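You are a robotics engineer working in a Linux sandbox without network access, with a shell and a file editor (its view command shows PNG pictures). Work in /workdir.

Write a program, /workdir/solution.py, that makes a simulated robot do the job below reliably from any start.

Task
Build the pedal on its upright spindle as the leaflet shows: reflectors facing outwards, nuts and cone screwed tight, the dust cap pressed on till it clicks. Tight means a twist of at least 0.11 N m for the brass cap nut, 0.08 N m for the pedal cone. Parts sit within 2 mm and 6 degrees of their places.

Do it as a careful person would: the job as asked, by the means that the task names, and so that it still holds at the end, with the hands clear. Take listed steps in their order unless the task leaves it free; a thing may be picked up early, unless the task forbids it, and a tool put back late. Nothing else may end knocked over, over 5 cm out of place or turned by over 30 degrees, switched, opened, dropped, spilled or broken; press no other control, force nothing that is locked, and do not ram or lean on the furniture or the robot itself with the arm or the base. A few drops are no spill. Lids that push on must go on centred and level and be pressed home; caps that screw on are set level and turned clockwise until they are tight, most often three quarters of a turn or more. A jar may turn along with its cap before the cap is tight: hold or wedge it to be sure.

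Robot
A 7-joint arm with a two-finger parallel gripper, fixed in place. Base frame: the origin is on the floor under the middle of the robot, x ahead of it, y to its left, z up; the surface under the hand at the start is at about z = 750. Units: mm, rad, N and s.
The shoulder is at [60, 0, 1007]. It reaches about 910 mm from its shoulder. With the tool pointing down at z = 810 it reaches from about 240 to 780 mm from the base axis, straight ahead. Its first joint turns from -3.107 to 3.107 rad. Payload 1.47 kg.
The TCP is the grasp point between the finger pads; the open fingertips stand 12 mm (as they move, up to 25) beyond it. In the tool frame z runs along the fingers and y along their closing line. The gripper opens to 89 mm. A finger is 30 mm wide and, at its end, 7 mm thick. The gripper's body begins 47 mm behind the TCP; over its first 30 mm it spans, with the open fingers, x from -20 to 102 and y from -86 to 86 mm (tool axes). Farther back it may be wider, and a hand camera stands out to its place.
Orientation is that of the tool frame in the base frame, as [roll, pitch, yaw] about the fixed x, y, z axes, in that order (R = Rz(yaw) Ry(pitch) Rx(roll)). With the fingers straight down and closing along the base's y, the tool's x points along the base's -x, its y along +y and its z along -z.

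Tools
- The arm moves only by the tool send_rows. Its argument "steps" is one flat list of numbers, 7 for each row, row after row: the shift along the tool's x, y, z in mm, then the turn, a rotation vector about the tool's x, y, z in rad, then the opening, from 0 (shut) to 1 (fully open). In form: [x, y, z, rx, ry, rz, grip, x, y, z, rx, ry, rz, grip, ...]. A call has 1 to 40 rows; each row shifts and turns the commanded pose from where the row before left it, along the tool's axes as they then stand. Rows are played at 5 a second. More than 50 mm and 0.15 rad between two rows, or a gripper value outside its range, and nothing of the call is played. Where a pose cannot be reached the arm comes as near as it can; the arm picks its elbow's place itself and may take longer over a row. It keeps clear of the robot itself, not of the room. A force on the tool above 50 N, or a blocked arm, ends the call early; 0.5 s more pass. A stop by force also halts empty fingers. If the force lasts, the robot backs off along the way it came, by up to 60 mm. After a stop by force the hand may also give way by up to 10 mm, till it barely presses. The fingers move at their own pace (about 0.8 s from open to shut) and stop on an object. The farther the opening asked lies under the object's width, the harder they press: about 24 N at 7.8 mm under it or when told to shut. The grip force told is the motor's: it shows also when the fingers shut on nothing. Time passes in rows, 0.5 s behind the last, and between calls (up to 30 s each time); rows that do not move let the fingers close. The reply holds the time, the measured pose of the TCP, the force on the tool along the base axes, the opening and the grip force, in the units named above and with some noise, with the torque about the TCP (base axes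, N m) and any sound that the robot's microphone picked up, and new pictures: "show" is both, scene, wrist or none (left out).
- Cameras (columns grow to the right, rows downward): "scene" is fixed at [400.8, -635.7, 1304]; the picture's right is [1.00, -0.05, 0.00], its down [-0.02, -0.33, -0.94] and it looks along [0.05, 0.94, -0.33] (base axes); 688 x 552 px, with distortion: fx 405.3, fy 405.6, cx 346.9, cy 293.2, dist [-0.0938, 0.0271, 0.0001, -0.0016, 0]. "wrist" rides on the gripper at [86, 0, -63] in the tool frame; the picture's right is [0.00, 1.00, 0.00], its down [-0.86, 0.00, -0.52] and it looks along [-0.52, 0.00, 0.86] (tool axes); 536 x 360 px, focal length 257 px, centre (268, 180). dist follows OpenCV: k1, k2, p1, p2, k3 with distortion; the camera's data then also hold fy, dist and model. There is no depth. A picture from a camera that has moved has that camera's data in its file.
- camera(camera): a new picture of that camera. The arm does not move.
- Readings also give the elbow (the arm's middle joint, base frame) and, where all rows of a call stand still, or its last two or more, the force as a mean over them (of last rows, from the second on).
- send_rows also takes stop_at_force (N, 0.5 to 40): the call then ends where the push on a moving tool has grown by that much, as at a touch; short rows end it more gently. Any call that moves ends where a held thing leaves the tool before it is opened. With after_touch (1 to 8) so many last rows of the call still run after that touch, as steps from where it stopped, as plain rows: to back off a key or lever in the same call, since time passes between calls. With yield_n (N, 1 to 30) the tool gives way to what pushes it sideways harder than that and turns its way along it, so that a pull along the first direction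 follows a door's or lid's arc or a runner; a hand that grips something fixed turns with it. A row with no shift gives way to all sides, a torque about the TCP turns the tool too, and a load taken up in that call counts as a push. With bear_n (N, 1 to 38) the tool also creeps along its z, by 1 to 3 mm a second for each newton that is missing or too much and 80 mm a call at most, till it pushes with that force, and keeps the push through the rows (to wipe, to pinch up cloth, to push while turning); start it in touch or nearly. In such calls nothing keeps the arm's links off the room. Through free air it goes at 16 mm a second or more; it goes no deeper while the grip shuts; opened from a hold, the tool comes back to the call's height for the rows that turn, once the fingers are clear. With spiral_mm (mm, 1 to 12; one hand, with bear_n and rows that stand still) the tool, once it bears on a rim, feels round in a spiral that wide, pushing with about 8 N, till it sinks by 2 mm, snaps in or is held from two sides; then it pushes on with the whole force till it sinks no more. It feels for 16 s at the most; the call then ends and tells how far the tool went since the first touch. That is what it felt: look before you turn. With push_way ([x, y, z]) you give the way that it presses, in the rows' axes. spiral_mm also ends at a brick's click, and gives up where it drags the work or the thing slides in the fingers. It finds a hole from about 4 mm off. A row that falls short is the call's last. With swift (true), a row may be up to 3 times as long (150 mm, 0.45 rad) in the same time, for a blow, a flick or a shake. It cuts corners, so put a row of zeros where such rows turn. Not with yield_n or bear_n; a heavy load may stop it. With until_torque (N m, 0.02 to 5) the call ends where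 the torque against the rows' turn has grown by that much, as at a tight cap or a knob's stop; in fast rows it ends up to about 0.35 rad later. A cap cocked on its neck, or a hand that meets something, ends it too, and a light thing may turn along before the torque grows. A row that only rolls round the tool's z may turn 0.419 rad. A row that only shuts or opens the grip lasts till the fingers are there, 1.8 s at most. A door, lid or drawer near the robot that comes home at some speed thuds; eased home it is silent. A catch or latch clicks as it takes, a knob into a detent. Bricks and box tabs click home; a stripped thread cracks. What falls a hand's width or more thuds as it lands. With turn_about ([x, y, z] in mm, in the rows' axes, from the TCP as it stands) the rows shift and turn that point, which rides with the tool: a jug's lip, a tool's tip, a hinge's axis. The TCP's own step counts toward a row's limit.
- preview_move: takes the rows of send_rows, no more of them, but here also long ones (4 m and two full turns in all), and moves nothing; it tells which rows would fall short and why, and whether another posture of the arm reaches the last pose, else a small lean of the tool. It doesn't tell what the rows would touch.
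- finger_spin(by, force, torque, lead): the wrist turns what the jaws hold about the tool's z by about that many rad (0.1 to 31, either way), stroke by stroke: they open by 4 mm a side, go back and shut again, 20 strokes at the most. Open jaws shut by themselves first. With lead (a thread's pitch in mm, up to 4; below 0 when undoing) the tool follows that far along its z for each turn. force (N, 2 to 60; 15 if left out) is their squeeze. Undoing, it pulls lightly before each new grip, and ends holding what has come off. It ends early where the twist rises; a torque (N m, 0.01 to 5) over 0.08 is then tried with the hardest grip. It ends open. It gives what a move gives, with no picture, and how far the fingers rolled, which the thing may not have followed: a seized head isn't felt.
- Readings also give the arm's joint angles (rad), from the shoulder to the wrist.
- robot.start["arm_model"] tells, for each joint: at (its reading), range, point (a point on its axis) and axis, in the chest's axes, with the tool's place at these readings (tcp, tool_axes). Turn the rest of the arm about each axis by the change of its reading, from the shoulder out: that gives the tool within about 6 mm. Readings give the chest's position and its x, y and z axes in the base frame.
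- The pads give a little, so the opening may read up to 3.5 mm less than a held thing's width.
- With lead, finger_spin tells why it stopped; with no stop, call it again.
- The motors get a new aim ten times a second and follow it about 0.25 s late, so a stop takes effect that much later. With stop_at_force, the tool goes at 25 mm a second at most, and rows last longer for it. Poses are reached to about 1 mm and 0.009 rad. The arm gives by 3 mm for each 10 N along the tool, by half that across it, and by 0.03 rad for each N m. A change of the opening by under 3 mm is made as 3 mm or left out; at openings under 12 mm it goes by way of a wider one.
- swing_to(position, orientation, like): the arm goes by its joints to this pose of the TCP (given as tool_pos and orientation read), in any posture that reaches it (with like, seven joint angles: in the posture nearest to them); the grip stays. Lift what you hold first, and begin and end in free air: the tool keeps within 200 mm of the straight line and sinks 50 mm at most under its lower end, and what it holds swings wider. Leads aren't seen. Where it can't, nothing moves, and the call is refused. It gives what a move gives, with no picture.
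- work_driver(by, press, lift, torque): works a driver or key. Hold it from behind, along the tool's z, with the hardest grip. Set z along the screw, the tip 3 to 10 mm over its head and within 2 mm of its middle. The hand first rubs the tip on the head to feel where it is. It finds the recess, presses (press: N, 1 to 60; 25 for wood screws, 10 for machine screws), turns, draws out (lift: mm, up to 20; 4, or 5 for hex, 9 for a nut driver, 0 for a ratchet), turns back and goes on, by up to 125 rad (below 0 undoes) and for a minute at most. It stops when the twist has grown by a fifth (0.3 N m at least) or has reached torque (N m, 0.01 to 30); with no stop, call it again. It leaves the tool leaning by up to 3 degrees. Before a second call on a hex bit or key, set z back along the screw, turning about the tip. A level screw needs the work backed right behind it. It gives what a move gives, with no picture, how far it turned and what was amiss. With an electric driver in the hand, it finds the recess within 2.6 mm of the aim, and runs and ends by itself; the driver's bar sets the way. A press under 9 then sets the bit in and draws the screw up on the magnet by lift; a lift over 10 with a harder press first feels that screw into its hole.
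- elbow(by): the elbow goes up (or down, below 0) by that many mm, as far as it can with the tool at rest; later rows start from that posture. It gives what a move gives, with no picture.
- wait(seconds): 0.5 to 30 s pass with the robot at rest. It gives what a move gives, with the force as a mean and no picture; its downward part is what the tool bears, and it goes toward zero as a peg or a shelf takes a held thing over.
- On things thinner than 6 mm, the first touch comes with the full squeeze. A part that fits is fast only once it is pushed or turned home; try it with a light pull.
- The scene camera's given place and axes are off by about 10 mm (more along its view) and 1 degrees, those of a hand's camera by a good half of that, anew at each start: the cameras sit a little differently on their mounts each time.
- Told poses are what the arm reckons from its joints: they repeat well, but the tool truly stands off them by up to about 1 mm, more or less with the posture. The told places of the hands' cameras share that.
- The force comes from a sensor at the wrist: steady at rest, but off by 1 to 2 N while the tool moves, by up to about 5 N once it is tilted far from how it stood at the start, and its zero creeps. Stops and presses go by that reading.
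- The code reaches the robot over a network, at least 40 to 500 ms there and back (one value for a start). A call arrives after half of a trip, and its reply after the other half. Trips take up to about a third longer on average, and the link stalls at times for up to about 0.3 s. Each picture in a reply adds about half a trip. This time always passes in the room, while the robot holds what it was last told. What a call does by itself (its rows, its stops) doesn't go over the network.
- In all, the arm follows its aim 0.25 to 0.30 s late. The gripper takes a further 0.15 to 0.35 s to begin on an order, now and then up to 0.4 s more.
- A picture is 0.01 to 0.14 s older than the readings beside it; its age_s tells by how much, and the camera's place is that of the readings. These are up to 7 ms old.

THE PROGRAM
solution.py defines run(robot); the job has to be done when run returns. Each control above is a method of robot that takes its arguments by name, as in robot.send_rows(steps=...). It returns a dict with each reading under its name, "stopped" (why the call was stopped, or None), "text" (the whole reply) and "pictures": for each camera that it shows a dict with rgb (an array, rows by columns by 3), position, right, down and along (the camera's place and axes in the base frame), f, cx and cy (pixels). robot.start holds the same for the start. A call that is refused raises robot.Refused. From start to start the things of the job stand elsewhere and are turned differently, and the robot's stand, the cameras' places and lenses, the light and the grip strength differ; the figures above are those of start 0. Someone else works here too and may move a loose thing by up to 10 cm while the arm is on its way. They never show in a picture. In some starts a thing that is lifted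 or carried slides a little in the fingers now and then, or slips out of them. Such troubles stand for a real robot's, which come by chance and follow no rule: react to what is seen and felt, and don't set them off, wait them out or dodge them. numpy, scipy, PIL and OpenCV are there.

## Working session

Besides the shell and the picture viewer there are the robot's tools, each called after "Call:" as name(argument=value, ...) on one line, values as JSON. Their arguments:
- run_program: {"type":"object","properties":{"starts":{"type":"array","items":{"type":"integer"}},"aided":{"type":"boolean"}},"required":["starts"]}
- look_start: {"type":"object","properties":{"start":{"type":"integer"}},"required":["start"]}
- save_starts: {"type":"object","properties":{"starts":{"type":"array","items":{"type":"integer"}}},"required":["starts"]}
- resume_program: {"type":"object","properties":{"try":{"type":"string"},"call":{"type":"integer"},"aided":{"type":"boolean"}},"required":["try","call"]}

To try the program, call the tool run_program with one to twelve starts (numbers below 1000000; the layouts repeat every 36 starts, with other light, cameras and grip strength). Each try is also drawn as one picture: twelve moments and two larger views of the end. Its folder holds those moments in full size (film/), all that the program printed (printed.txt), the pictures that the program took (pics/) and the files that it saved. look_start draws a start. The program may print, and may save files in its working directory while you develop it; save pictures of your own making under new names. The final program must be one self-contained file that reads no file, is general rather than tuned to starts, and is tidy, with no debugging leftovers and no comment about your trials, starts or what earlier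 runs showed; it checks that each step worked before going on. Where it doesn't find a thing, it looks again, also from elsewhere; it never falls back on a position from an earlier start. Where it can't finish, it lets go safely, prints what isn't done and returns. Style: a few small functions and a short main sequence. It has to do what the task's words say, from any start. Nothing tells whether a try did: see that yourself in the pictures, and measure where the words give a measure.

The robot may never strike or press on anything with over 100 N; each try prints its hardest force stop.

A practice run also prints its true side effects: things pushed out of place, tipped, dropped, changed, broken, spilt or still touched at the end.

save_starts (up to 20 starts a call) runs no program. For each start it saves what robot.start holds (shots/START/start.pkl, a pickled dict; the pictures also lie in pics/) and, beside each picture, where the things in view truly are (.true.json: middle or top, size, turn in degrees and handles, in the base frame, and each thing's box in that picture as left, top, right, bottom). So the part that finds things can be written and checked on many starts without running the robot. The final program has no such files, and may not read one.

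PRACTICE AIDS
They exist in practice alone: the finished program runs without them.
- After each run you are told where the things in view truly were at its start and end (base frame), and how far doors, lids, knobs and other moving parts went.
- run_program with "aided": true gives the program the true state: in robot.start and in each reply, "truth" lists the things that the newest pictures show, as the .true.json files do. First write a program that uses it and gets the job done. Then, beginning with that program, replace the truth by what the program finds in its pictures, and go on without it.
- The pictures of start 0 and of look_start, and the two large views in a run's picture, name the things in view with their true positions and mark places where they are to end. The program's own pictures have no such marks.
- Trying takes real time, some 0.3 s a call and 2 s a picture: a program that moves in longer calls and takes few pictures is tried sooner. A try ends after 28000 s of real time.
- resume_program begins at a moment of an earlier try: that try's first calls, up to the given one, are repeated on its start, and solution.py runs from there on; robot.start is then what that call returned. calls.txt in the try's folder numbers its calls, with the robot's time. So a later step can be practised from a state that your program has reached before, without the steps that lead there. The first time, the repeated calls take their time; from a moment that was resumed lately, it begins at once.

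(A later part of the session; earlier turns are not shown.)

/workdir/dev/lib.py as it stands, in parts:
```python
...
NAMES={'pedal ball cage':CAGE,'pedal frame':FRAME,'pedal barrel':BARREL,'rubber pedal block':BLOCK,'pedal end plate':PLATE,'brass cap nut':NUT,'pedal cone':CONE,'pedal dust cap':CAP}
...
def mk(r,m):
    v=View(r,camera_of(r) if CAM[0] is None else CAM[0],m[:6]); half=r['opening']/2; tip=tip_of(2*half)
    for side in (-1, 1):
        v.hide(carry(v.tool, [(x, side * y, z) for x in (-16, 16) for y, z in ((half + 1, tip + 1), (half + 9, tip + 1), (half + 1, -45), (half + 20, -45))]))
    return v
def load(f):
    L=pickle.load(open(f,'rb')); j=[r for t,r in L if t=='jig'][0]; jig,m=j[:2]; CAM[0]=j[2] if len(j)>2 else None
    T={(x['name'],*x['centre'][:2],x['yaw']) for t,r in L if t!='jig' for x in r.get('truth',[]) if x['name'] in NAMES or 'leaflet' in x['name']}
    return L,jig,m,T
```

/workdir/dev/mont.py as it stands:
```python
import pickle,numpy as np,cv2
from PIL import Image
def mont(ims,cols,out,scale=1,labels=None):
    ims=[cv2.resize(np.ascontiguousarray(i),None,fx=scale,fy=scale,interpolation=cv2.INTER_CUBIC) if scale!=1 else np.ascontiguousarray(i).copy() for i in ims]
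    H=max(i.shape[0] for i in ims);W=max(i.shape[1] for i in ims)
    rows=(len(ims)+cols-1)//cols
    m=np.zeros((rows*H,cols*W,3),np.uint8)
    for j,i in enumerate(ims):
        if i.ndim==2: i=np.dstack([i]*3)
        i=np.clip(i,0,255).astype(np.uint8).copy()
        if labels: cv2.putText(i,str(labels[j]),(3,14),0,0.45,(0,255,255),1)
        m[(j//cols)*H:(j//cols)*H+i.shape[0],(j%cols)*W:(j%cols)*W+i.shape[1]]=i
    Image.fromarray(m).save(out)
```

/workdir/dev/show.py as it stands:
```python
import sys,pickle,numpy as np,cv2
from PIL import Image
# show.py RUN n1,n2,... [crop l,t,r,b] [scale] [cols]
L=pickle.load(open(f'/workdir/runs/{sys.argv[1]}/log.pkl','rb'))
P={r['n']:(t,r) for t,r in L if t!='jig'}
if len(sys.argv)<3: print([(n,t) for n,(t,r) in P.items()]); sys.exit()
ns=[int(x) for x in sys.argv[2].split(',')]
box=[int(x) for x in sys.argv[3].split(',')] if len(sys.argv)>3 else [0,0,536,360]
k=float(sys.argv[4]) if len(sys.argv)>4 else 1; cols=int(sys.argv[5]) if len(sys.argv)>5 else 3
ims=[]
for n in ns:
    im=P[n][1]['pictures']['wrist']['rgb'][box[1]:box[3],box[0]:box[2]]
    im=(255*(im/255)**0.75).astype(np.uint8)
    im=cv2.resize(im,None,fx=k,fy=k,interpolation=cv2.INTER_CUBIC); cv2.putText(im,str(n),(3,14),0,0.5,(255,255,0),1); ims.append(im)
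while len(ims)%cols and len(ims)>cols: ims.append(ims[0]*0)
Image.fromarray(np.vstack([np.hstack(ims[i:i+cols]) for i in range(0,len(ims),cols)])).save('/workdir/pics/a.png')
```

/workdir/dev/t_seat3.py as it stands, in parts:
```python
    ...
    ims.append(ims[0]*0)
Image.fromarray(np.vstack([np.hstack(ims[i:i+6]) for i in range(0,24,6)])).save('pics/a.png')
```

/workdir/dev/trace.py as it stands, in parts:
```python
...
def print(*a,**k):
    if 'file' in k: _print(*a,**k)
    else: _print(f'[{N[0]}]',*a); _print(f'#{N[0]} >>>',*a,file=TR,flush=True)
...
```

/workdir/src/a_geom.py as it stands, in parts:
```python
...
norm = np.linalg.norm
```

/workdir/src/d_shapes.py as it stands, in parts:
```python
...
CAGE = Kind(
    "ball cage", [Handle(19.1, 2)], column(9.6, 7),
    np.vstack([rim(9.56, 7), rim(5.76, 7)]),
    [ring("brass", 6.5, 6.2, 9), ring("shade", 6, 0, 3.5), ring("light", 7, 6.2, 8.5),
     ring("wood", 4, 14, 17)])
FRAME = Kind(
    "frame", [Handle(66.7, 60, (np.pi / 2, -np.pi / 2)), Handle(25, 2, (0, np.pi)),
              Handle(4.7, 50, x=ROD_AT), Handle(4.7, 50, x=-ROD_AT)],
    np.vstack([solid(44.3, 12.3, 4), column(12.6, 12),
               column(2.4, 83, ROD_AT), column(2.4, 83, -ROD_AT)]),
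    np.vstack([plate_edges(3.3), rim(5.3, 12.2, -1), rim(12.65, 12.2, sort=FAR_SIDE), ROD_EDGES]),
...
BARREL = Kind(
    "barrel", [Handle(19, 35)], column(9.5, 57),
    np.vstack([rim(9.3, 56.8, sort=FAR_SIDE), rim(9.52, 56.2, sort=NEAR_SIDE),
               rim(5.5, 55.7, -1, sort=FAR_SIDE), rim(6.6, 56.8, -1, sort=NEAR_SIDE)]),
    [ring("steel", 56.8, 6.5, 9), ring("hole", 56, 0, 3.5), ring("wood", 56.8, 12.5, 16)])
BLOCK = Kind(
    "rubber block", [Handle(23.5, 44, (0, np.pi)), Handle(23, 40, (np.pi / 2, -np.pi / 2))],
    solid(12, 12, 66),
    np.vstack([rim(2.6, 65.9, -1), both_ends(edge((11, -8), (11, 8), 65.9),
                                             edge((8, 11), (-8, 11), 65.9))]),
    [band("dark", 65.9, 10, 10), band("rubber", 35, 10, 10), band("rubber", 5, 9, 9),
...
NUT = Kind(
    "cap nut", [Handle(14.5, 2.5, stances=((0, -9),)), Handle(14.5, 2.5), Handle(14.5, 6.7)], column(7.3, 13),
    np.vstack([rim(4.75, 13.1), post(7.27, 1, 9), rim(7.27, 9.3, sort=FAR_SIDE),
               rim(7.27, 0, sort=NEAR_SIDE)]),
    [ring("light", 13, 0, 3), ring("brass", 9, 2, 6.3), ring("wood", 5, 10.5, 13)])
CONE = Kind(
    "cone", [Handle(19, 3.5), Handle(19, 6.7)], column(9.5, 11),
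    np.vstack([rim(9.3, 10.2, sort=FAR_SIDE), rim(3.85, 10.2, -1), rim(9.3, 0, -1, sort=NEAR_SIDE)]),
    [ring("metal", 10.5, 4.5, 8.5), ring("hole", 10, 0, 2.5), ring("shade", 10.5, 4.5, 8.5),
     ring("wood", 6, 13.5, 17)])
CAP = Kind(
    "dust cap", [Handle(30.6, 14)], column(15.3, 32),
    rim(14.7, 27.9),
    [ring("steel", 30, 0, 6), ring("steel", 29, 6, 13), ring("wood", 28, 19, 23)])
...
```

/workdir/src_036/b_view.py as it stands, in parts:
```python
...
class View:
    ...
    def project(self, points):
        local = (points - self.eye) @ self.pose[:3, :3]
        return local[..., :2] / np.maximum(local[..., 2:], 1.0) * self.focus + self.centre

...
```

Call:
run_program(starts=[14,15,16,17,18,19,21,22,23,24,25,26], aided=true)

```text
start 14: the program ran to its end; ended at 557 s after 276 calls; force stops 0; side effects: pedal cap on the floor; picture: runs/038_start14/film.png
truly, at the start (base frame, mm): pedal ball cage middle [107.0, 437.0, 753.0], turned -145.0 degrees; pedal frame middle [354.0, 378.0, 791.0], turned -157.0 degrees; pedal barrel middle [225.0, 367.0, 778.0], turned -49.0 degrees; rubber pedal block middle [176.0, 477.0, 783.0], turned -120.0 degrees; rubber pedal block middle [214.0, 422.0, 783.0], turned -175.0 degrees; pedal end plate middle [341.0, 189.0, 756.0], turned -151.0 degrees; pedal ball cage middle [529.0, 235.0, 753.0], turned 78.0 degrees; brass cap nut middle [215.0, 327.0, 756.0], turned -74.0 degrees; brass cap nut middle [670.0, 82.0, 756.0], turned -177.0 degrees; pedal cone middle [757.0, 137.0, 755.0], turned -124.0 degrees; pedal dust cap middle [685.0, 143.0, 766.0], turned -107.0 degrees
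truly, at the end (base frame, mm): 
[122] frame tilt 71 z [749.0, 801.0] off [ 38. -23.] jig [ 11. -43.]
[136] rubber block tilt 90 z [750.0, 774.0] off [-66. -46.] jig [-95. 187.]
[150] rubber block tilt 0 z [750.0, 816.0] off [-0.  0.] jig [-39. 227.]
[154] lost barrel the part is no longer where it stood
[172] dust cap unseen
[188] ball cage tilt 0 z [750.0, 757.0] off [-44.  29.] jig [-77. 252.]
[203] ball cage unseen
[217] end plate unseen
[231] cap nut unseen
[246] cone unseen

start 15: the program ran to its end; ended at 453 s after 204 calls; force stops 0; side effects: none; picture: runs/038_start15/film.png
truly, at the start (base frame, mm): pedal ball cage middle [165.0, 572.0, 753.0], turned 170.0 degrees; pedal frame middle [544.0, 390.0, 791.0], turned -150.0 degrees; pedal barrel middle [359.0, 627.0, 778.0], turned 153.0 degrees; rubber pedal block middle [361.0, 498.0, 783.0], turned -5.0 degrees; rubber pedal block middle [291.0, 472.0, 783.0], turned 89.0 degrees; pedal end plate middle [449.0, 259.0, 756.0], turned 131.0 degrees; pedal ball cage middle [482.0, 339.0, 753.0], turned -9.0 degrees; brass cap nut middle [713.0, 455.0, 756.0], turned -38.0 degrees; brass cap nut middle [468.0, 508.0, 756.0], turned 165.0 degrees; pedal cone middle [578.0, 351.0, 755.0], turned -62.0 degrees; pedal dust cap middle [586.0, 237.0, 766.0], turned -105.0 degrees
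truly, at the end (base frame, mm): pedal ball cage middle [165.0, 572.0, 753.0], turned 170.0 degrees; pedal frame middle [600.0, 327.0, 759.0], turned -1.0 degrees; pedal barrel middle [395.0, 607.0, 760.0], turned 70.0 degrees; rubber pedal block middle [363.0, 541.0, 762.0], turned -4.0 degrees; rubber pedal block middle [265.0, 506.0, 761.0], turned -125.0 degrees; pedal end plate middle [450.0, 247.0, 756.0], turned 148.0 degrees; pedal ball cage middle [482.0, 339.0, 753.0], turned -9.0 degrees; brass cap nut middle [567.0, 480.0, 757.0], turned -69.0 degrees; brass cap nut middle [468.0, 508.0, 756.0], turned 165.0 degrees; pedal cone middle [578.0, 350.0, 755.0], turned -62.0 degrees; pedal dust cap middle [588.0, 239.0, 766.0], turned -98.0 degrees; pedal leaflet middle [574.0, 666.0, 883.0], turned -40.0 degrees
[122] frame tilt 97 z [739.0, 779.0] off [ 126. -104.] jig [  15. -163.]
[136] rubber block tilt 90 z [750.0, 773.0] off [-26.  34.] jig [-95. 200.]
[150] rubber block tilt 90 z [750.0, 774.0] off [ 3. 43.] jig [ -1. 156.]
[164] dust cap tilt 0 z [750.0, 781.0] off [2. 2.] jig [ -56. -217.]
[178] barrel tilt 90 z [747.0, 772.0] off [ 41. -10.] jig [ 69. 180.]
[194] cap nut tilt 90 z [747.0, 767.0] off [-25.  38.] jig [100. -32.]
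[204] trouble the arm was stopped: stopped in row 1: the held thing left the tool; the commanded pose is now the measured one

start 16: the program crashed; ended at 274 s after 137 calls; force stops 0; side effects: pedal frame on the floor; picture: runs/038_start16/film.png
truly, at the start (base frame, mm): pedal ball cage middle [128.0, -329.0, 753.0], turned 157.0 degrees; pedal frame middle [418.0, -26.0, 791.0], turned 78.0 degrees; pedal barrel middle [375.0, -257.0, 778.0], turned 88.0 degrees; rubber pedal block middle [322.0, -196.0, 783.0], turned 178.0 degrees; rubber pedal block middle [441.0, -261.0, 783.0], turned 154.0 degrees; pedal end plate middle [292.0, -286.0, 756.0], turned -160.0 degrees; pedal ball cage middle [302.0, -480.0, 753.0], turned 70.0 degrees; brass cap nut middle [311.0, -388.0, 756.0], turned 76.0 degrees; brass cap nut middle [362.0, -424.0, 756.0], turned -100.0 degrees; pedal cone middle [225.0, -478.0, 755.0], turned -57.0 degrees; pedal dust cap middle [19.0, -580.0, 766.0], turned -58.0 degrees; pedal leaflet middle [433.0, -537.0, 883.0], turned -135.0 degrees
truly, at the end (base frame, mm): pedal ball cage middle [128.0, -329.0, 753.0], turned 157.0 degrees; pedal frame middle [195.0, 427.0, 8.0], turned 48.0 degrees; pedal barrel middle [427.0, -376.0, 760.0], turned 142.0 degrees; rubber pedal block middle [322.0, -196.0, 783.0], turned 178.0 degrees; rubber pedal block middle [441.0, -261.0, 783.0], turned 154.0 degrees; pedal end plate middle [292.0, -286.0, 756.0], turned -160.0 degrees; pedal ball cage middle [302.0, -480.0, 753.0], turned 70.0 degrees; brass cap nut middle [311.0, -388.0, 756.0], turned 76.0 degrees; brass cap nut middle [362.0, -424.0, 756.0], turned -100.0 degrees; pedal cone middle [225.0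, -478.0, 755.0], turned -57.0 degrees; pedal dust cap middle [19.0, -580.0, 766.0], turned -58.0 degrees
[123] barrel tilt 90 z [746.0, 773.0] off [140. -38.] jig [128. 116.]
[137] frame tilt 98 z [-10.0, 27.0] off [-224.  453.] jig [-604.  520.]
Traceback (most recent call last):
  File "solution.py", line 1356, in run
    b.parts.append(Part(Kind('dummy',[],column(r,x['foot_top_z'][1]-745),None,[]),pose(*x['centre'][:2],BENCH))); done.append(x)
                                        ~~~~~~^^^^^^^^^^^^^^^^^^^^^^^^^^
  File "solution.py", line 324, in column
    return solid(radius, radius, top, x, y, rounded=True)
  File "solution.py", line 315, in solid
    axes = [np.linspace(-half, half, int(half / 1.6) + 2) for half in (half_x, half_y, top / 2)]
            ~~~~~~~~~~~^^^^^^^^^^^^^^^^^^^^^^^^^^^^^^^^^^
ValueError: Number of samples, -222, must be non-negative.

start 17: the program ran to its end; ended at 682 s after 324 calls; force stops 0; side effects: none; picture: runs/038_start17/film.png
truly, at the start (base frame, mm): pedal ball cage middle [489.0, 150.0, 753.0], turned -13.0 degrees; pedal frame middle [468.0, -90.0, 791.0], turned -94.0 degrees; pedal barrel middle [622.0, -90.0, 778.0], turned 135.0 degrees; rubber pedal block middle [525.0, 6.0, 783.0], turned -144.0 degrees; rubber pedal block middle [548.0, -50.0, 783.0], turned 161.0 degrees; pedal end plate middle [767.0, -430.0, 756.0], turned 118.0 degrees; pedal ball cage middle [452.0, -273.0, 753.0], turned -84.0 degrees; brass cap nut middle [475.0, -2.0, 756.0], turned -14.0 degrees; brass cap nut middle [613.0, -168.0, 756.0], turned 138.0 degrees; pedal cone middle [495.0, -381.0, 755.0], turned -80.0 degrees; pedal dust cap middle [517.0, -226.0, 766.0], turned -28.0 degrees
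truly, at the end (base frame, mm): pedal ball cage middle [488.0, 148.0, 753.0], turned -6.0 degrees; pedal frame middle [477.0, -74.0, 791.0], turned -88.0 degrees; pedal barrel middle [589.0, -98.0, 763.0], turned 114.0 degrees; rubber pedal block middle [674.0, -119.0, 788.0], turned 29.0 degrees; rubber pedal block middle [552.0, -50.0, 783.0], turned 153.0 degrees; pedal end plate middle [771.0, -428.0, 756.0], turned 113.0 degrees; pedal ball cage middle [436.0, -276.0, 753.0], turned -58.0 degrees; brass cap nut middle [575.0, -22.0, 757.0], turned 49.0 degrees; brass cap nut middle [569.0, -139.0, 782.0], turned 87.0 degrees; pedal cone middle [500.0, -277.0, 759.0], turned 174.0 degrees; pedal dust cap middle [757.0, -699.0, 765.0], turned 119.0 degrees; pedal leaflet middle [785.0, -96.0, 883.0], turned -91.0 degrees
truly, parts that move: light switch rocker turns from -7 (shut) to 7 (open) degrees: 7 at the start, 7 to 7 on the way, 7 at the end
[118] frame tilt 0 z [750.0, 833.0] off [10. 16.] jig [-63.  56.]
[132] barrel tilt 83 z [746.0, 780.0] off [-33.  -7.] jig [49. 33.]
[146] rubber block tilt 0 z [750.0, 816.0] off [2. 1.] jig [11. 81.]
[160] rubber block tilt 90 z [776.0, 800.0] off [136.  -5.] jig [134.  12.]
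[174] dust cap tilt 90 z [746.0, 784.0] off [  -4. -176.] jig [  -4. -176.]
[188] ball cage tilt 0 z [750.0, 757.0] off [-0. -1.] jig [-53. 278.]
[202] cone tilt 90 z [746.0, 772.0] off [-15. -13.] jig [ -39. -147.]
[216] ball cage tilt 0 z [750.0, 757.0] off [-15.  -2.] jig [-103. -146.]
[232] end plate tilt 0 z [750.0, 763.0] off [6. 2.] jig [ 233. -296.]
[248] cap nut tilt 90 z [747.0, 767.0] off [48. 83.] jig [ 35. 109.]
[261] cap nut tilt 0 z [776.0, 789.0] off [29. -8.] jig [29. -8.]

start 18: the program ran to its end; ended at 648 s after 293 calls; force stops 0; side effects: none; picture: runs/038_start18/film.png
truly, at the start (base frame, mm): pedal ball cage middle [465.0, 160.0, 753.0], turned -149.0 degrees; pedal frame middle [359.0, 455.0, 791.0], turned 84.0 degrees; pedal barrel middle [540.0, 442.0, 778.0], turned 4.0 degrees; rubber pedal block middle [434.0, 533.0, 783.0], turned -45.0 degrees; rubber pedal block middle [410.0, 307.0, 783.0], turned 153.0 degrees; pedal end plate middle [716.0, 239.0, 756.0], turned -2.0 degrees; pedal ball cage middle [567.0, 346.0, 753.0], turned 37.0 degrees; brass cap nut middle [463.0, 234.0, 756.0], turned 104.0 degrees; brass cap nut middle [631.0, 161.0, 756.0], turned -78.0 degrees; pedal cone middle [523.0, 158.0, 755.0], turned -4.0 degrees; pedal dust cap middle [718.0, 129.0, 766.0], turned -14.0 degrees
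truly, at the end (base frame, mm): pedal ball cage middle [476.0, 189.0, 753.0], turned -156.0 degrees; pedal frame middle [360.0, 433.0, 791.0], turned 99.0 degrees; pedal barrel middle [507.0, 447.0, 760.0], turned 135.0 degrees; rubber pedal block middle [444.0, 583.0, 762.0], turned 4.0 degrees; rubber pedal block middle [433.0, 375.0, 761.0], turned -25.0 degrees; pedal end plate middle [708.0, 120.0, 756.0], turned 13.0 degrees; pedal ball cage middle [561.0, 330.0, 753.0], turned 42.0 degrees; brass cap nut middle [462.0, 235.0, 756.0], turned 101.0 degrees; brass cap nut middle [632.0, 162.0, 756.0], turned -90.0 degrees; pedal cone middle [582.0, 160.0, 759.0], turned -12.0 degrees; pedal dust cap middle [617.0, 44.0, 765.0], turned -22.0 degrees; pedal leaflet middle [687.0, 489.0, 883.0], turned -47.0 degrees
[120] rubber block tilt 90 z [750.0, 773.0] off [23. 68.] jig [-18. 139.]
[135] rubber block tilt 90 z [750.0, 774.0] off [11. 49.] jig [137. 278.]
[142] lost frame the part slipped out of the fingers
[158] barrel tilt 90 z [746.0, 773.0] off [-37. 125.] jig [ 85. 137.]
[173] dust cap tilt 90 z [750.0, 781.0] off [ -13. -166.] jig [-123. -225.]
[187] end plate tilt 0 z [750.0, 763.0] off [  -4. -118.] jig [  -5. -236.]
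[201] cone tilt 90 z [747.0, 771.0] off [  39. -116.] jig [ -66. -118.]
[215] cap nut tilt 0 z [750.0, 763.0] off [8. 3.] jig [-97.  20.]
[229] ball cage tilt 0 z [750.0, 757.0] off [34. 68.] jig [40. 17.]
[243] cap nut tilt 0 z [750.0, 763.0] off [11.  4.] jig [ -29. -152.]

start 19: the program ran to its end; ended at 551 s after 301 calls; force stops 0; side effects: none; picture: runs/038_start19/film.png
truly, at the start (base frame, mm): pedal ball cage middle [78.0, 517.0, 753.0], turned 175.0 degrees; pedal frame middle [308.0, 379.0, 791.0], turned 110.0 degrees; pedal barrel middle [140.0, 549.0, 778.0], turned 24.0 degrees; rubber pedal block middle [188.0, 423.0, 783.0], turned 124.0 degrees; rubber pedal block middle [176.0, 629.0, 783.0], turned 77.0 degrees; pedal end plate middle [444.0, 244.0, 756.0], turned -142.0 degrees; pedal ball cage middle [254.0, 316.0, 753.0], turned 62.0 degrees; brass cap nut middle [359.0, 329.0, 756.0], turned 24.0 degrees; brass cap nut middle [560.0, 110.0, 756.0], turned -30.0 degrees; pedal cone middle [593.0, 184.0, 755.0], turned 164.0 degrees; pedal dust cap middle [524.0, 281.0, 766.0], turned -146.0 degrees
truly, at the end (base frame, mm): pedal ball cage middle [70.0, 512.0, 753.0], turned 153.0 degrees; pedal frame middle [316.0, 380.0, 791.0], turned 141.0 degrees; pedal barrel middle [172.0, 510.0, 760.0], turned 37.0 degrees; rubber pedal block middle [289.0, 351.0, 762.0], turned -140.0 degrees; rubber pedal block middle [73.0, 755.0, 762.0], turned 40.0 degrees; pedal end plate middle [426.0, 271.0, 756.0], turned -146.0 degrees; pedal ball cage middle [255.0, 318.0, 753.0], turned 64.0 degrees; brass cap nut middle [560.0, 110.0, 756.0], turned -31.0 degrees; pedal cone middle [551.0, 222.0, 755.0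], turned 112.0 degrees; pedal dust cap middle [453.0, 255.0, 766.0], turned 88.0 degrees; pedal leaflet middle [599.0, 510.0, 883.0], turned -49.0 degrees
truly, parts that move: light switch rocker turns from -7 (shut) to 7 (open) degrees: 7 at the start, 7 to 7 on the way, 7 at the end
[122] frame tilt 0 z [750.0, 833.0] off [-6.  1.] jig [-57.  85.]
[137] rubber block tilt 90 z [750.0, 774.0] off [-179.  218.] jig [ 51. 512.]
[151] barrel tilt 90 z [749.0, 771.0] off [ 32. -38.] jig [-54. 269.]
[165] rubber block tilt 90 z [750.0, 773.0] off [-14. -38.] jig [-86.  74.]
[180] cap nut tilt 0 z [750.0, 763.0] off [10.  2.] jig [ -68. -288.]
[185] lost ball cage the fingers did not close on the part
[195] lost end plate the part slipped out of the fingers
[211] cone tilt 0 z [750.0, 761.0] off [ 47. -43.] jig [   6. -203.]
[225] dust cap tilt 180 z [750.0, 781.0] off [ 29. -91.] jig [ -39. -110.]
[239] cap nut unseen
[254] ball cage tilt 0 z [750.0, 757.0] off [-8. -3.] jig [-124.  344.]

start 21: the program ran to its end; ended at 536 s after 298 calls; force stops 0; side effects: none; picture: runs/038_start21/film.png
truly, at the start (base frame, mm): pedal ball cage middle [321.0, 248.0, 753.0], turned -127.0 degrees; pedal frame middle [224.0, 392.0, 791.0], turned 11.0 degrees; pedal barrel middle [369.0, 274.0, 778.0], turned -110.0 degrees; rubber pedal block middle [386.0, 597.0, 783.0], turned 78.0 degrees; rubber pedal block middle [453.0, 434.0, 783.0], turned -116.0 degrees; pedal end plate middle [701.0, 169.0, 756.0], turned 30.0 degrees; pedal ball cage middle [658.0, 223.0, 753.0], turned -116.0 degrees; brass cap nut middle [556.0, 48.0, 756.0], turned 112.0 degrees; brass cap nut middle [455.0, 216.0, 756.0], turned 57.0 degrees; pedal cone middle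 [613.0, 171.0, 755.0], turned -103.0 degrees; pedal dust cap middle [555.0, 284.0, 766.0], turned -55.0 degrees
truly, at the end (base frame, mm): 
[120] rubber block tilt 90 z [750.0, 773.0] off [-38.  50.] jig [ 96. 130.]
[134] frame tilt 98 z [739.0, 778.0] off [-37. -85.] jig [-135.   60.]
[139] lost barrel the fingers did not close on the part
[157] rubber block tilt 90 z [750.0, 774.0] off [-68.  74.] jig [ 92. 230.]
[171] dust cap tilt 36 z [749.0, 796.0] off [ -6. 203.] jig [141. 144.]
[185] ball cage tilt 90 z [747.0, 772.0] off [ 69. -23.] jig [  74. -180.]
[199] cap nut tilt 0 z [750.0, 763.0] off [ 39. -91.] jig [-110. -255.]
[213] end plate unseen
[227] cone unseen
[241] cap nut unseen

start 22: the program ran to its end; ended at 595 s after 303 calls; force stops 0; side effects: none; picture: runs/038_start22/film.png
truly, at the start (base frame, mm): pedal ball cage middle [271.0, 481.0, 753.0], turned 177.0 degrees; pedal frame middle [355.0, 578.0, 791.0], turned 67.0 degrees; pedal barrel middle [236.0, 648.0, 778.0], turned -137.0 degrees; rubber pedal block middle [283.0, 534.0, 783.0], turned 121.0 degrees; rubber pedal block middle [440.0, 288.0, 783.0], turned 132.0 degrees; pedal end plate middle [598.0, 135.0, 756.0], turned -177.0 degrees; pedal ball cage middle [402.0, 496.0, 753.0], turned -148.0 degrees; brass cap nut middle [571.0, 319.0, 756.0], turned 93.0 degrees; brass cap nut middle [496.0, 340.0, 756.0], turned -87.0 degrees; pedal cone middle [694.0, 130.0, 755.0], turned 93.0 degrees; pedal dust cap middle [662.0, 223.0, 766.0], turned -86.0 degrees
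truly, at the end (base frame, mm): pedal ball cage middle [271.0, 481.0, 753.0], turned 177.0 degrees; pedal frame middle [323.0, 536.0, 758.0], turned 73.0 degrees; pedal barrel middle [249.0, 631.0, 778.0], turned -144.0 degrees; rubber pedal block middle [292.0, 496.0, 764.0], turned -129.0 degrees; rubber pedal block middle [603.0, 295.0, 762.0], turned 95.0 degrees; pedal end plate middle [611.0, 138.0, 756.0], turned -180.0 degrees; pedal ball cage middle [427.0, 421.0, 763.0], turned -110.0 degrees; brass cap nut middle [568.0, 321.0, 756.0], turned 48.0 degrees; pedal cone middle [676.0, 196.0, 755.0], turned 59.0 degrees; pedal dust cap middle [663.0, 229.0, 766.0], turned -89.0 degrees; pedal leaflet middle [614.0, 573.0, 883.0], turned -43.0 degrees
[122] frame tilt 98 z [740.0, 777.0] off [-83.  66.] jig [ 15. 181.]
[137] rubber block tilt 90 z [749.0, 780.0] off [  8. -38.] jig [-33. 174.]
[151] barrel tilt 0 z [750.0, 807.0] off [-62.  77.] jig [ 32. 300.]
[166] rubber block tilt 90 z [750.0, 774.0] off [ 164. -101.] jig [  45. -187.]
[181] end plate tilt 0 z [750.0, 763.0] off [13.  2.] jig [ -60. -304.]
[195] dust cap tilt 0 z [750.0, 781.0] off [-0. -0.] jig [  36. -280.]
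[210] cap nut tilt 90 z [753.0, 773.0] off [ 29. -46.] jig [-12. -53.]
[224] ball cage tilt 157 z [754.0, 771.0] off [-12.  25.] jig [ 9. 26.]
[238] cone tilt 0 z [750.0, 761.0] off [ 65. -21.] jig [  27. -309.]
[252] cap nut tilt 0 z [750.0, 763.0] off [ 4. -3.] jig [  39. -144.]

start 23: the program ran to its end; ended at 237 s after 114 calls; force stops 0; side effects: none; picture: runs/038_start23/film.png
truly, at the start (base frame, mm): pedal ball cage middle [451.0, 252.0, 753.0], turned -139.0 degrees; pedal frame middle [642.0, 253.0, 791.0], turned 158.0 degrees; pedal barrel middle [389.0, 410.0, 778.0], turned -40.0 degrees; rubber pedal block middle [300.0, 472.0, 783.0], turned 159.0 degrees; rubber pedal block middle [306.0, 297.0, 783.0], turned -59.0 degrees; pedal end plate middle [517.0, 361.0, 756.0], turned 98.0 degrees; pedal ball cage middle [592.0, 198.0, 753.0], turned 77.0 degrees; brass cap nut middle [732.0, 167.0, 756.0], turned 27.0 degrees; brass cap nut middle [577.0, 24.0, 756.0], turned 68.0 degrees; pedal cone middle [474.0, 212.0, 755.0], turned -168.0 degrees; pedal dust cap middle [554.0, 152.0, 766.0], turned 78.0 degrees; pedal leaflet middle [663.0, 440.0, 883.0], turned -47.0 degrees
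truly, at the end (base frame, mm): pedal ball cage middle [451.0, 252.0, 753.0], turned -139.0 degrees; pedal frame middle [676.0, 274.0, 785.0], turned 146.0 degrees; pedal barrel middle [389.0, 410.0, 778.0], turned -40.0 degrees; rubber pedal block middle [300.0, 472.0, 783.0], turned 159.0 degrees; rubber pedal block middle [306.0, 297.0, 783.0], turned -59.0 degrees; pedal end plate middle [517.0, 361.0, 756.0], turned 98.0 degrees; pedal ball cage middle [592.0, 198.0, 753.0], turned 77.0 degrees; brass cap nut middle [732.0, 167.0, 756.0], turned 27.0 degrees; brass cap nut middle [577.0, 24.0, 756.0], turned 68.0 degrees; pedal cone middle [474.0, 212.0, 755.0], turned -168.0 degrees; pedal dust cap middle [554.0, 152.0, 766.0], turned 78.0 degrees; pedal leaflet middle [664.0, 440.0, 883.0], turned -47.0 degrees
[114] trouble the arm was stopped: stopped in row 3: the held thing left the tool; the commanded pose is now the measured one

start 24: the program ran to its end; ended at 731 s after 307 calls; force stops 0; side effects: none; picture: runs/038_start24/film.png
truly, at the start (base frame, mm): pedal ball cage middle [583.0, 12.0, 753.0], turned -97.0 degrees; pedal frame middle [393.0, 596.0, 791.0], turned 56.0 degrees; pedal barrel middle [330.0, 311.0, 778.0], turned -136.0 degrees; rubber pedal block middle [370.0, 288.0, 783.0], turned -173.0 degrees; rubber pedal block middle [433.0, 450.0, 783.0], turned 88.0 degrees; pedal end plate middle [837.0, 132.0, 756.0], turned -152.0 degrees; pedal ball cage middle [671.0, 244.0, 753.0], turned -125.0 degrees; brass cap nut middle [475.0, 397.0, 756.0], turned 107.0 degrees; brass cap nut middle [667.0, 114.0, 756.0], turned -86.0 degrees; pedal cone middle [501.0, 97.0, 755.0], turned -125.0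 degrees; pedal dust cap middle [600.0, 257.0, 766.0], turned -22.0 degrees
truly, at the end (base frame, mm): 
[123] rubber block tilt 90 z [750.0, 773.0] off [-31.  48.] jig [-62. 128.]
[138] frame tilt 0 z [750.0, 833.0] off [10.  2.] jig [158. 265.]
[153] barrel tilt 90 z [746.0, 773.0] off [-15. -95.] jig [-164.   60.]
[167] rubber block tilt 90 z [749.0, 776.0] off [-100.  238.] jig [120. 278.]
[181] cap nut tilt 0 z [750.0, 763.0] off [10.  2.] jig [79. 76.]
[196] ball cage tilt 0 z [750.0, 757.0] off [ 45. -65.] jig [ -84. -241.]
[210] dust cap tilt 0 z [750.0, 781.0] off [164. -83.] jig [  63. -183.]
[225] end plate unseen
[240] ball cage unseen
[254] cone unseen
[268] cap nut unseen

start 25: the program ran to its end; ended at 654 s after 314 calls; force stops 0; side effects: pedal frame on the floor; picture: runs/038_start25/film.png
truly, at the start (base frame, mm): pedal ball cage middle [452.0, 435.0, 753.0], turned 44.0 degrees; pedal frame middle [228.0, 378.0, 791.0], turned 12.0 degrees; pedal barrel middle [363.0, 509.0, 778.0], turned 65.0 degrees; rubber pedal block middle [467.0, 231.0, 783.0], turned -107.0 degrees; rubber pedal block middle [225.0, 629.0, 783.0], turned 3.0 degrees; pedal end plate middle [633.0, 252.0, 756.0], turned 115.0 degrees; pedal ball cage middle [331.0, 265.0, 753.0], turned 141.0 degrees; brass cap nut middle [468.0, 104.0, 756.0], turned 176.0 degrees; brass cap nut middle [613.0, 165.0, 756.0], turned 174.0 degrees; pedal cone middle [715.0, 48.0, 755.0], turned -46.0 degrees; pedal dust cap middle [507.0, 49.0, 766.0], turned 63.0 degrees
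truly, at the end (base frame, mm): pedal ball cage middle [465.0, 469.0, 760.0], turned -121.0 degrees; pedal frame middle [-38.0, 222.0, 53.0], turned 82.0 degrees; pedal barrel middle [374.0, 380.0, 759.0], turned -102.0 degrees; rubber pedal block middle [410.0, 236.0, 761.0], turned 46.0 degrees; rubber pedal block middle [196.0, 683.0, 762.0], turned 28.0 degrees; pedal end plate middle [611.0, 244.0, 756.0], turned 131.0 degrees; pedal ball cage middle [309.0, 294.0, 753.0], turned -79.0 degrees; brass cap nut middle [462.0, 142.0, 756.0], turned 147.0 degrees; brass cap nut middle [608.0, 166.0, 756.0], turned 164.0 degrees; pedal cone middle [632.0, 192.0, 755.0], turned -79.0 degrees; pedal dust cap middle [531.0, 162.0, 766.0], turned 55.0 degrees; pedal leaflet middle [536.0, 558.0, 883.0], turned -41.0 degrees
truly, parts that move: light switch rocker turns from -7 (shut) to 7 (open) degrees: 7 at the start, 7 to 7 on the way, 7 at the end
[119] lost frame the part slipped out of the fingers
[135] rubber block tilt 90 z [750.0, 774.0] off [-28.  54.] jig [ 78. 425.]
[149] rubber block tilt 90 z [750.0, 773.0] off [-58.   4.] jig [-83. -43.]
[163] barrel tilt 90 z [748.0, 771.0] off [  11. -129.] jig [-7. 84.]
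[178] cap nut tilt 0 z [750.0, 763.0] off [ 14. -79.] jig [-112. -147.]
[192] cone tilt 0 z [750.0, 761.0] off [ 2. 59.] jig [  45. -231.]
[206] end plate tilt 0 z [750.0, 763.0] off [-22.  -8.] jig [  66. -179.]
[220] dust cap tilt 0 z [750.0, 781.0] off [ 24. 113.] jig [ -48. -181.]
[235] ball cage tilt 90 z [747.0, 773.0] off [ 26. 144.] jig [120.  84.]
[249] cap nut tilt 0 z [750.0, 763.0] off [4. 3.] jig [   9. -232.]
[263] ball cage tilt 180 z [750.0, 757.0] off [-23.  29.] jig [-114.   69.]

start 26: the program ran to its end; ended at 564 s after 318 calls; force stops 0; side effects: pedal cage on the floor; picture: runs/038_start26/film.png
truly, at the start (base frame, mm): pedal ball cage middle [418.0, 158.0, 753.0], turned -39.0 degrees; pedal frame middle [314.0, 417.0, 791.0], turned 75.0 degrees; pedal barrel middle [204.0, 544.0, 778.0], turned 144.0 degrees; rubber pedal block middle [447.0, 382.0, 783.0], turned -3.0 degrees; rubber pedal block middle [143.0, 422.0, 783.0], turned 166.0 degrees; pedal end plate middle [330.0, 252.0, 756.0], turned -151.0 degrees; pedal ball cage middle [677.0, 100.0, 753.0], turned -46.0 degrees; brass cap nut middle [632.0, 190.0, 756.0], turned -92.0 degrees; brass cap nut middle [395.0, 414.0, 756.0], turned 162.0 degrees; pedal cone middle [478.0, 173.0, 755.0], turned -7.0 degrees; pedal dust cap middle [603.0, 278.0, 766.0], turned -101.0 degrees
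truly, at the end (base frame, mm): 
[124] rubber block tilt 90 z [750.0, 774.0] off [-39.  64.] jig [-75. 289.]
[138] frame tilt 98 z [740.0, 777.0] off [-7. 27.] jig [ -8. 228.]
[152] barrel tilt 90 z [747.0, 772.0] off [39. 15.] jig [ 27. 353.]
[166] rubber block tilt 90 z [750.0, 773.0] off [-45.  -6.] jig [  9. 111.]
[180] dust cap tilt 90 z [748.0, 782.0] off [197. -65.] jig [  99. -193.]
[194] cone unseen
[208] ball cage unseen
[222] ball cage unseen
[236] cap nut unseen
[249] cap nut unseen
[263] end plate unseen
```

```bash
cd /workdir && cat > dev/fallen.py <<'E'
exec(open('/workdir/dev/lib.py').read())
import collections
def cases(pat='038_*'):
    out=[]
    for f in sorted(glob.glob(f'/workdir/runs/{pat}/log.pkl')):
        L,jig,m,T=load(f); G=collections.defaultdict(list)
        for t,r in L:
            if t.startswith('close '): G[t.split(':')[0]].append(r)
        sweep=[r for t,r in L if t.startswith('fallen')]
        for t,rs in G.items():
            w=t.split(); name=' '.join(w[1:-2]); xy=np.array(w[-2:],float)
            c=[x for r in rs for x in r.get('truth',[]) if x['name']==name]
            c.sort(key=lambda x:norm(xy-x['centre'][:2]))
            if c and len(rs)==3: out.append(dict(run=f.split('/')[-2],jig=jig,m=m,cam=CAM[0],rs=rs,x=c[0],kind=NAMES[name],sweep=sweep))
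    return out
def views_of(c,key='rs'):
    CAM[0]=c['cam']; return [mk(r,c['m']) for r in c[key]]
E
cat > /tmp/t.py <<'E'
exec(open('/workdir/dev/fallen.py').read())
from PIL import Image
C=cases(); C.sort(key=lambda c:c['kind'].name); ims=[]
for i,c in enumerate(C):
    v=views_of(c)[1]; p=v.project(np.array(c['x']['centre'])); h=70 if c['kind'] in(FRAME,) else 50 if c['kind'] in(BLOCK,BARREL) else 30
    im=cv2.getRectSubPix(v.rgb,(2*h,2*h),(float(p[0]),float(p[1]))); im=cv2.resize(np.clip(255*(im/255)**0.7,0,255).astype(np.uint8),(150,150),interpolation=cv2.INTER_CUBIC)
    cv2.putText(im,f"{i} s{c['run'][9:]} t{c['x']['tilt']}",(2,11),0,0.4,(255,255,0),1); ims.append(im)
while len(ims)%9: ims.append(ims[0]*0)
Image.fromarray(np.vstack([np.hstack(ims[i:i+9]) for i in range(0,len(ims),9)])).save('pics/a.png'); print(len(C))
E
python3 /tmp/t.py
```

```text
25
```

View /workdir/pics/a.png

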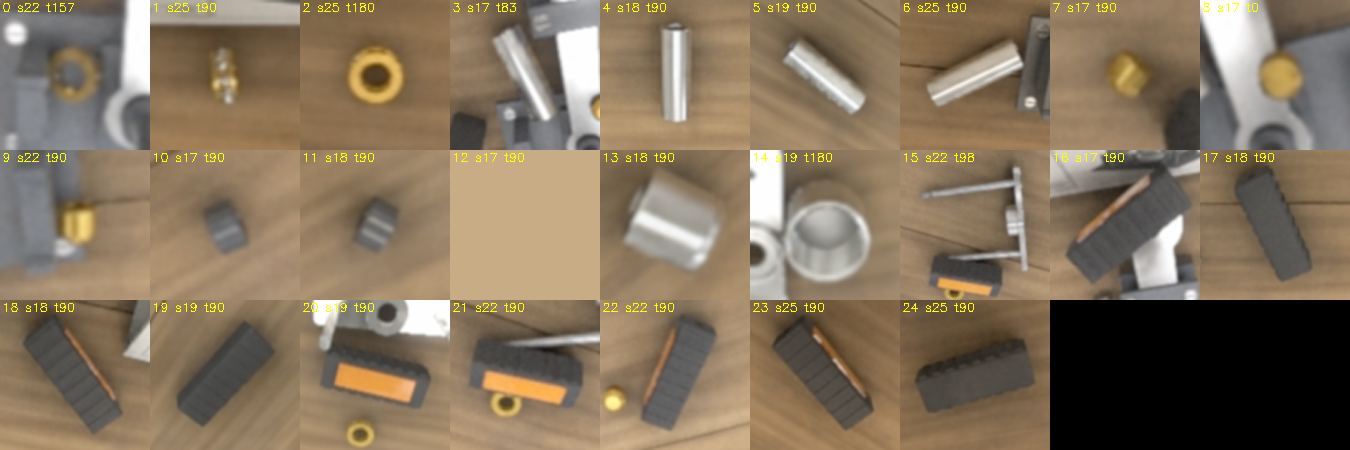

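```bash
cd /workdir && python3 - <<'E'
import pickle,numpy as np
for s in (14,21,24,26):
    L=pickle.load(open(f'runs/038_start{s}/log.pkl','rb'))
    print(s,[(r['n'],len(r.get('truth',[])),int(r['pictures']['wrist']['rgb'].mean())) for t,r in L if t!='jig' and r['n']>150][::3])
E
tail -3 runs/038_start24/trace.txt | cut -c1-200; python3 dev/show.py 038_start24 | tr ')' '\n' | tail -14 | cut -c1-60 | tr '\n' ' '
```

```text
14 [(154, 12, 69), (172, 11, 91), (188, 11, 69), (203, 0, 75), (217, 0, 72), (231, 0, 80), (246, 0, 95), (253, 0, 88), (260, 0, 87), (266, 0, 75), (273, 0, 82)]
21 [(157, 10, 111), (171, 10, 107), (185, 12, 95), (199, 12, 103), (213, 0, 107), (227, 0, 99), (241, 0, 97), (249, 0, 105), (257, 0, 95), (264, 0, 111), (272, 0, 95), (279, 0, 93), (287, 0, 100), (296, 0, 107)]
24 [(153, 10, 102), (167, 12, 104), (181, 11, 109), (196, 11, 103), (210, 11, 96), (225, 0, 104), (240, 0, 129), (254, 0, 96), (268, 0, 103), (274, 0, 110), (282, 0, 101), (288, 0, 97), (296, 0, 96), (305, 0, 97)]
26 [(152, 11, 97), (166, 10, 112), (180, 11, 109), (194, 0, 99), (208, 0, 107), (222, 0, 96), (236, 0, 101), (253, 0, 89), (265, 0, 115), (272, 0, 121), (279, 0, 136), (289, 0, 110), (296, 0, 111), (303, 0, 101), (309, 0, 114), (318, 0, 125)]
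305 look<look<close_views 2 {'show': 'wrist'} t724.3 r452 [109.5 278.5 175. ] y0.30 F [ 0.  -0.3  0.6] Tz -0.01 w 25.6 0.1 
306 travel<look<close_views 15  t728.6 r454 [109.7 278.1 175.1] y2.40 F [-0.3 -0.3  0.8] Tz -0.01 w 25.6 0.1 
307 look<look<close_views 2 {'show': 'wrist'} t730.0 r455 [109.5 278.  175.1] y2.40 F [-0.3 -0.3  0.8] Tz 0.0 w 25.6 0.1 
, (276, 'fallen:look<look<sweep' , (279, 'fallen:look<look<sweep' , (282, 'fallen:look<look<sweep' , (284, 'fallen:look<look<sweep' , (286, 'close rubber pedal block 339 336:look<look<close_vi , (288, 'close rubber pedal block 339 336:look<look<close_vi , (290, 'close rubber pedal block 339 336:look<look<close_vi , (293, 'close pedal barrel 315 216:look<look<close_views' , (296, 'close pedal barrel 315 216:look<look<close_views' , (299, 'close pedal barrel 315 216:look<look<close_views' , (301, 'close rubber pedal block 362 571:look<look<close_vi , (305, 'close rubber pedal block 362 571:look<look<close_vi , (307, 'close rubber pedal block 362 571:look<look<close_vi ] 
```

```bash
cd /workdir && python3 - <<'E'
s=open('dev/fallen.py').read()
s=s.replace("            if c and len(rs)==3:","            if not c: c=[dict(name=name,centre=[*xy,760],tilt=-1,yaw=0)]\n            if c and len(rs)==3:")
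open('dev/fallen.py','w').write(s)
E
cat > /tmp/t.py <<'E'
exec(open('/workdir/dev/fallen.py').read())
from PIL import Image
C=cases(); C.sort(key=lambda c:c['kind'].name); ims=[]
for i,c in enumerate(C):
  if c['kind'] in (CONE,NUT,CAP,CAGE):
    for v in views_of(c):
        p=v.project(np.array(c['x']['centre'])); h=32 if c['kind'] is CAP else 20
        im=cv2.getRectSubPix(v.rgb,(2*h,2*h),(float(p[0]),float(p[1]))); im=cv2.resize(np.clip(255*(im/255)**0.6,0,255).astype(np.uint8),(150,150),interpolation=cv2.INTER_CUBIC)
        cv2.putText(im,f"{i} s{c['run'][9:]} t{c['x']['tilt']}",(2,11),0,0.4,(255,255,0),1); ims.append(im)
while len(ims)%9: ims.append(ims[0]*0)
Image.fromarray(np.vstack([np.hstack(ims[i:i+9]) for i in range(0,len(ims),9)])).save('pics/a.png'); print(len(C))
E
python3 /tmp/t.py
```

```text
40
```

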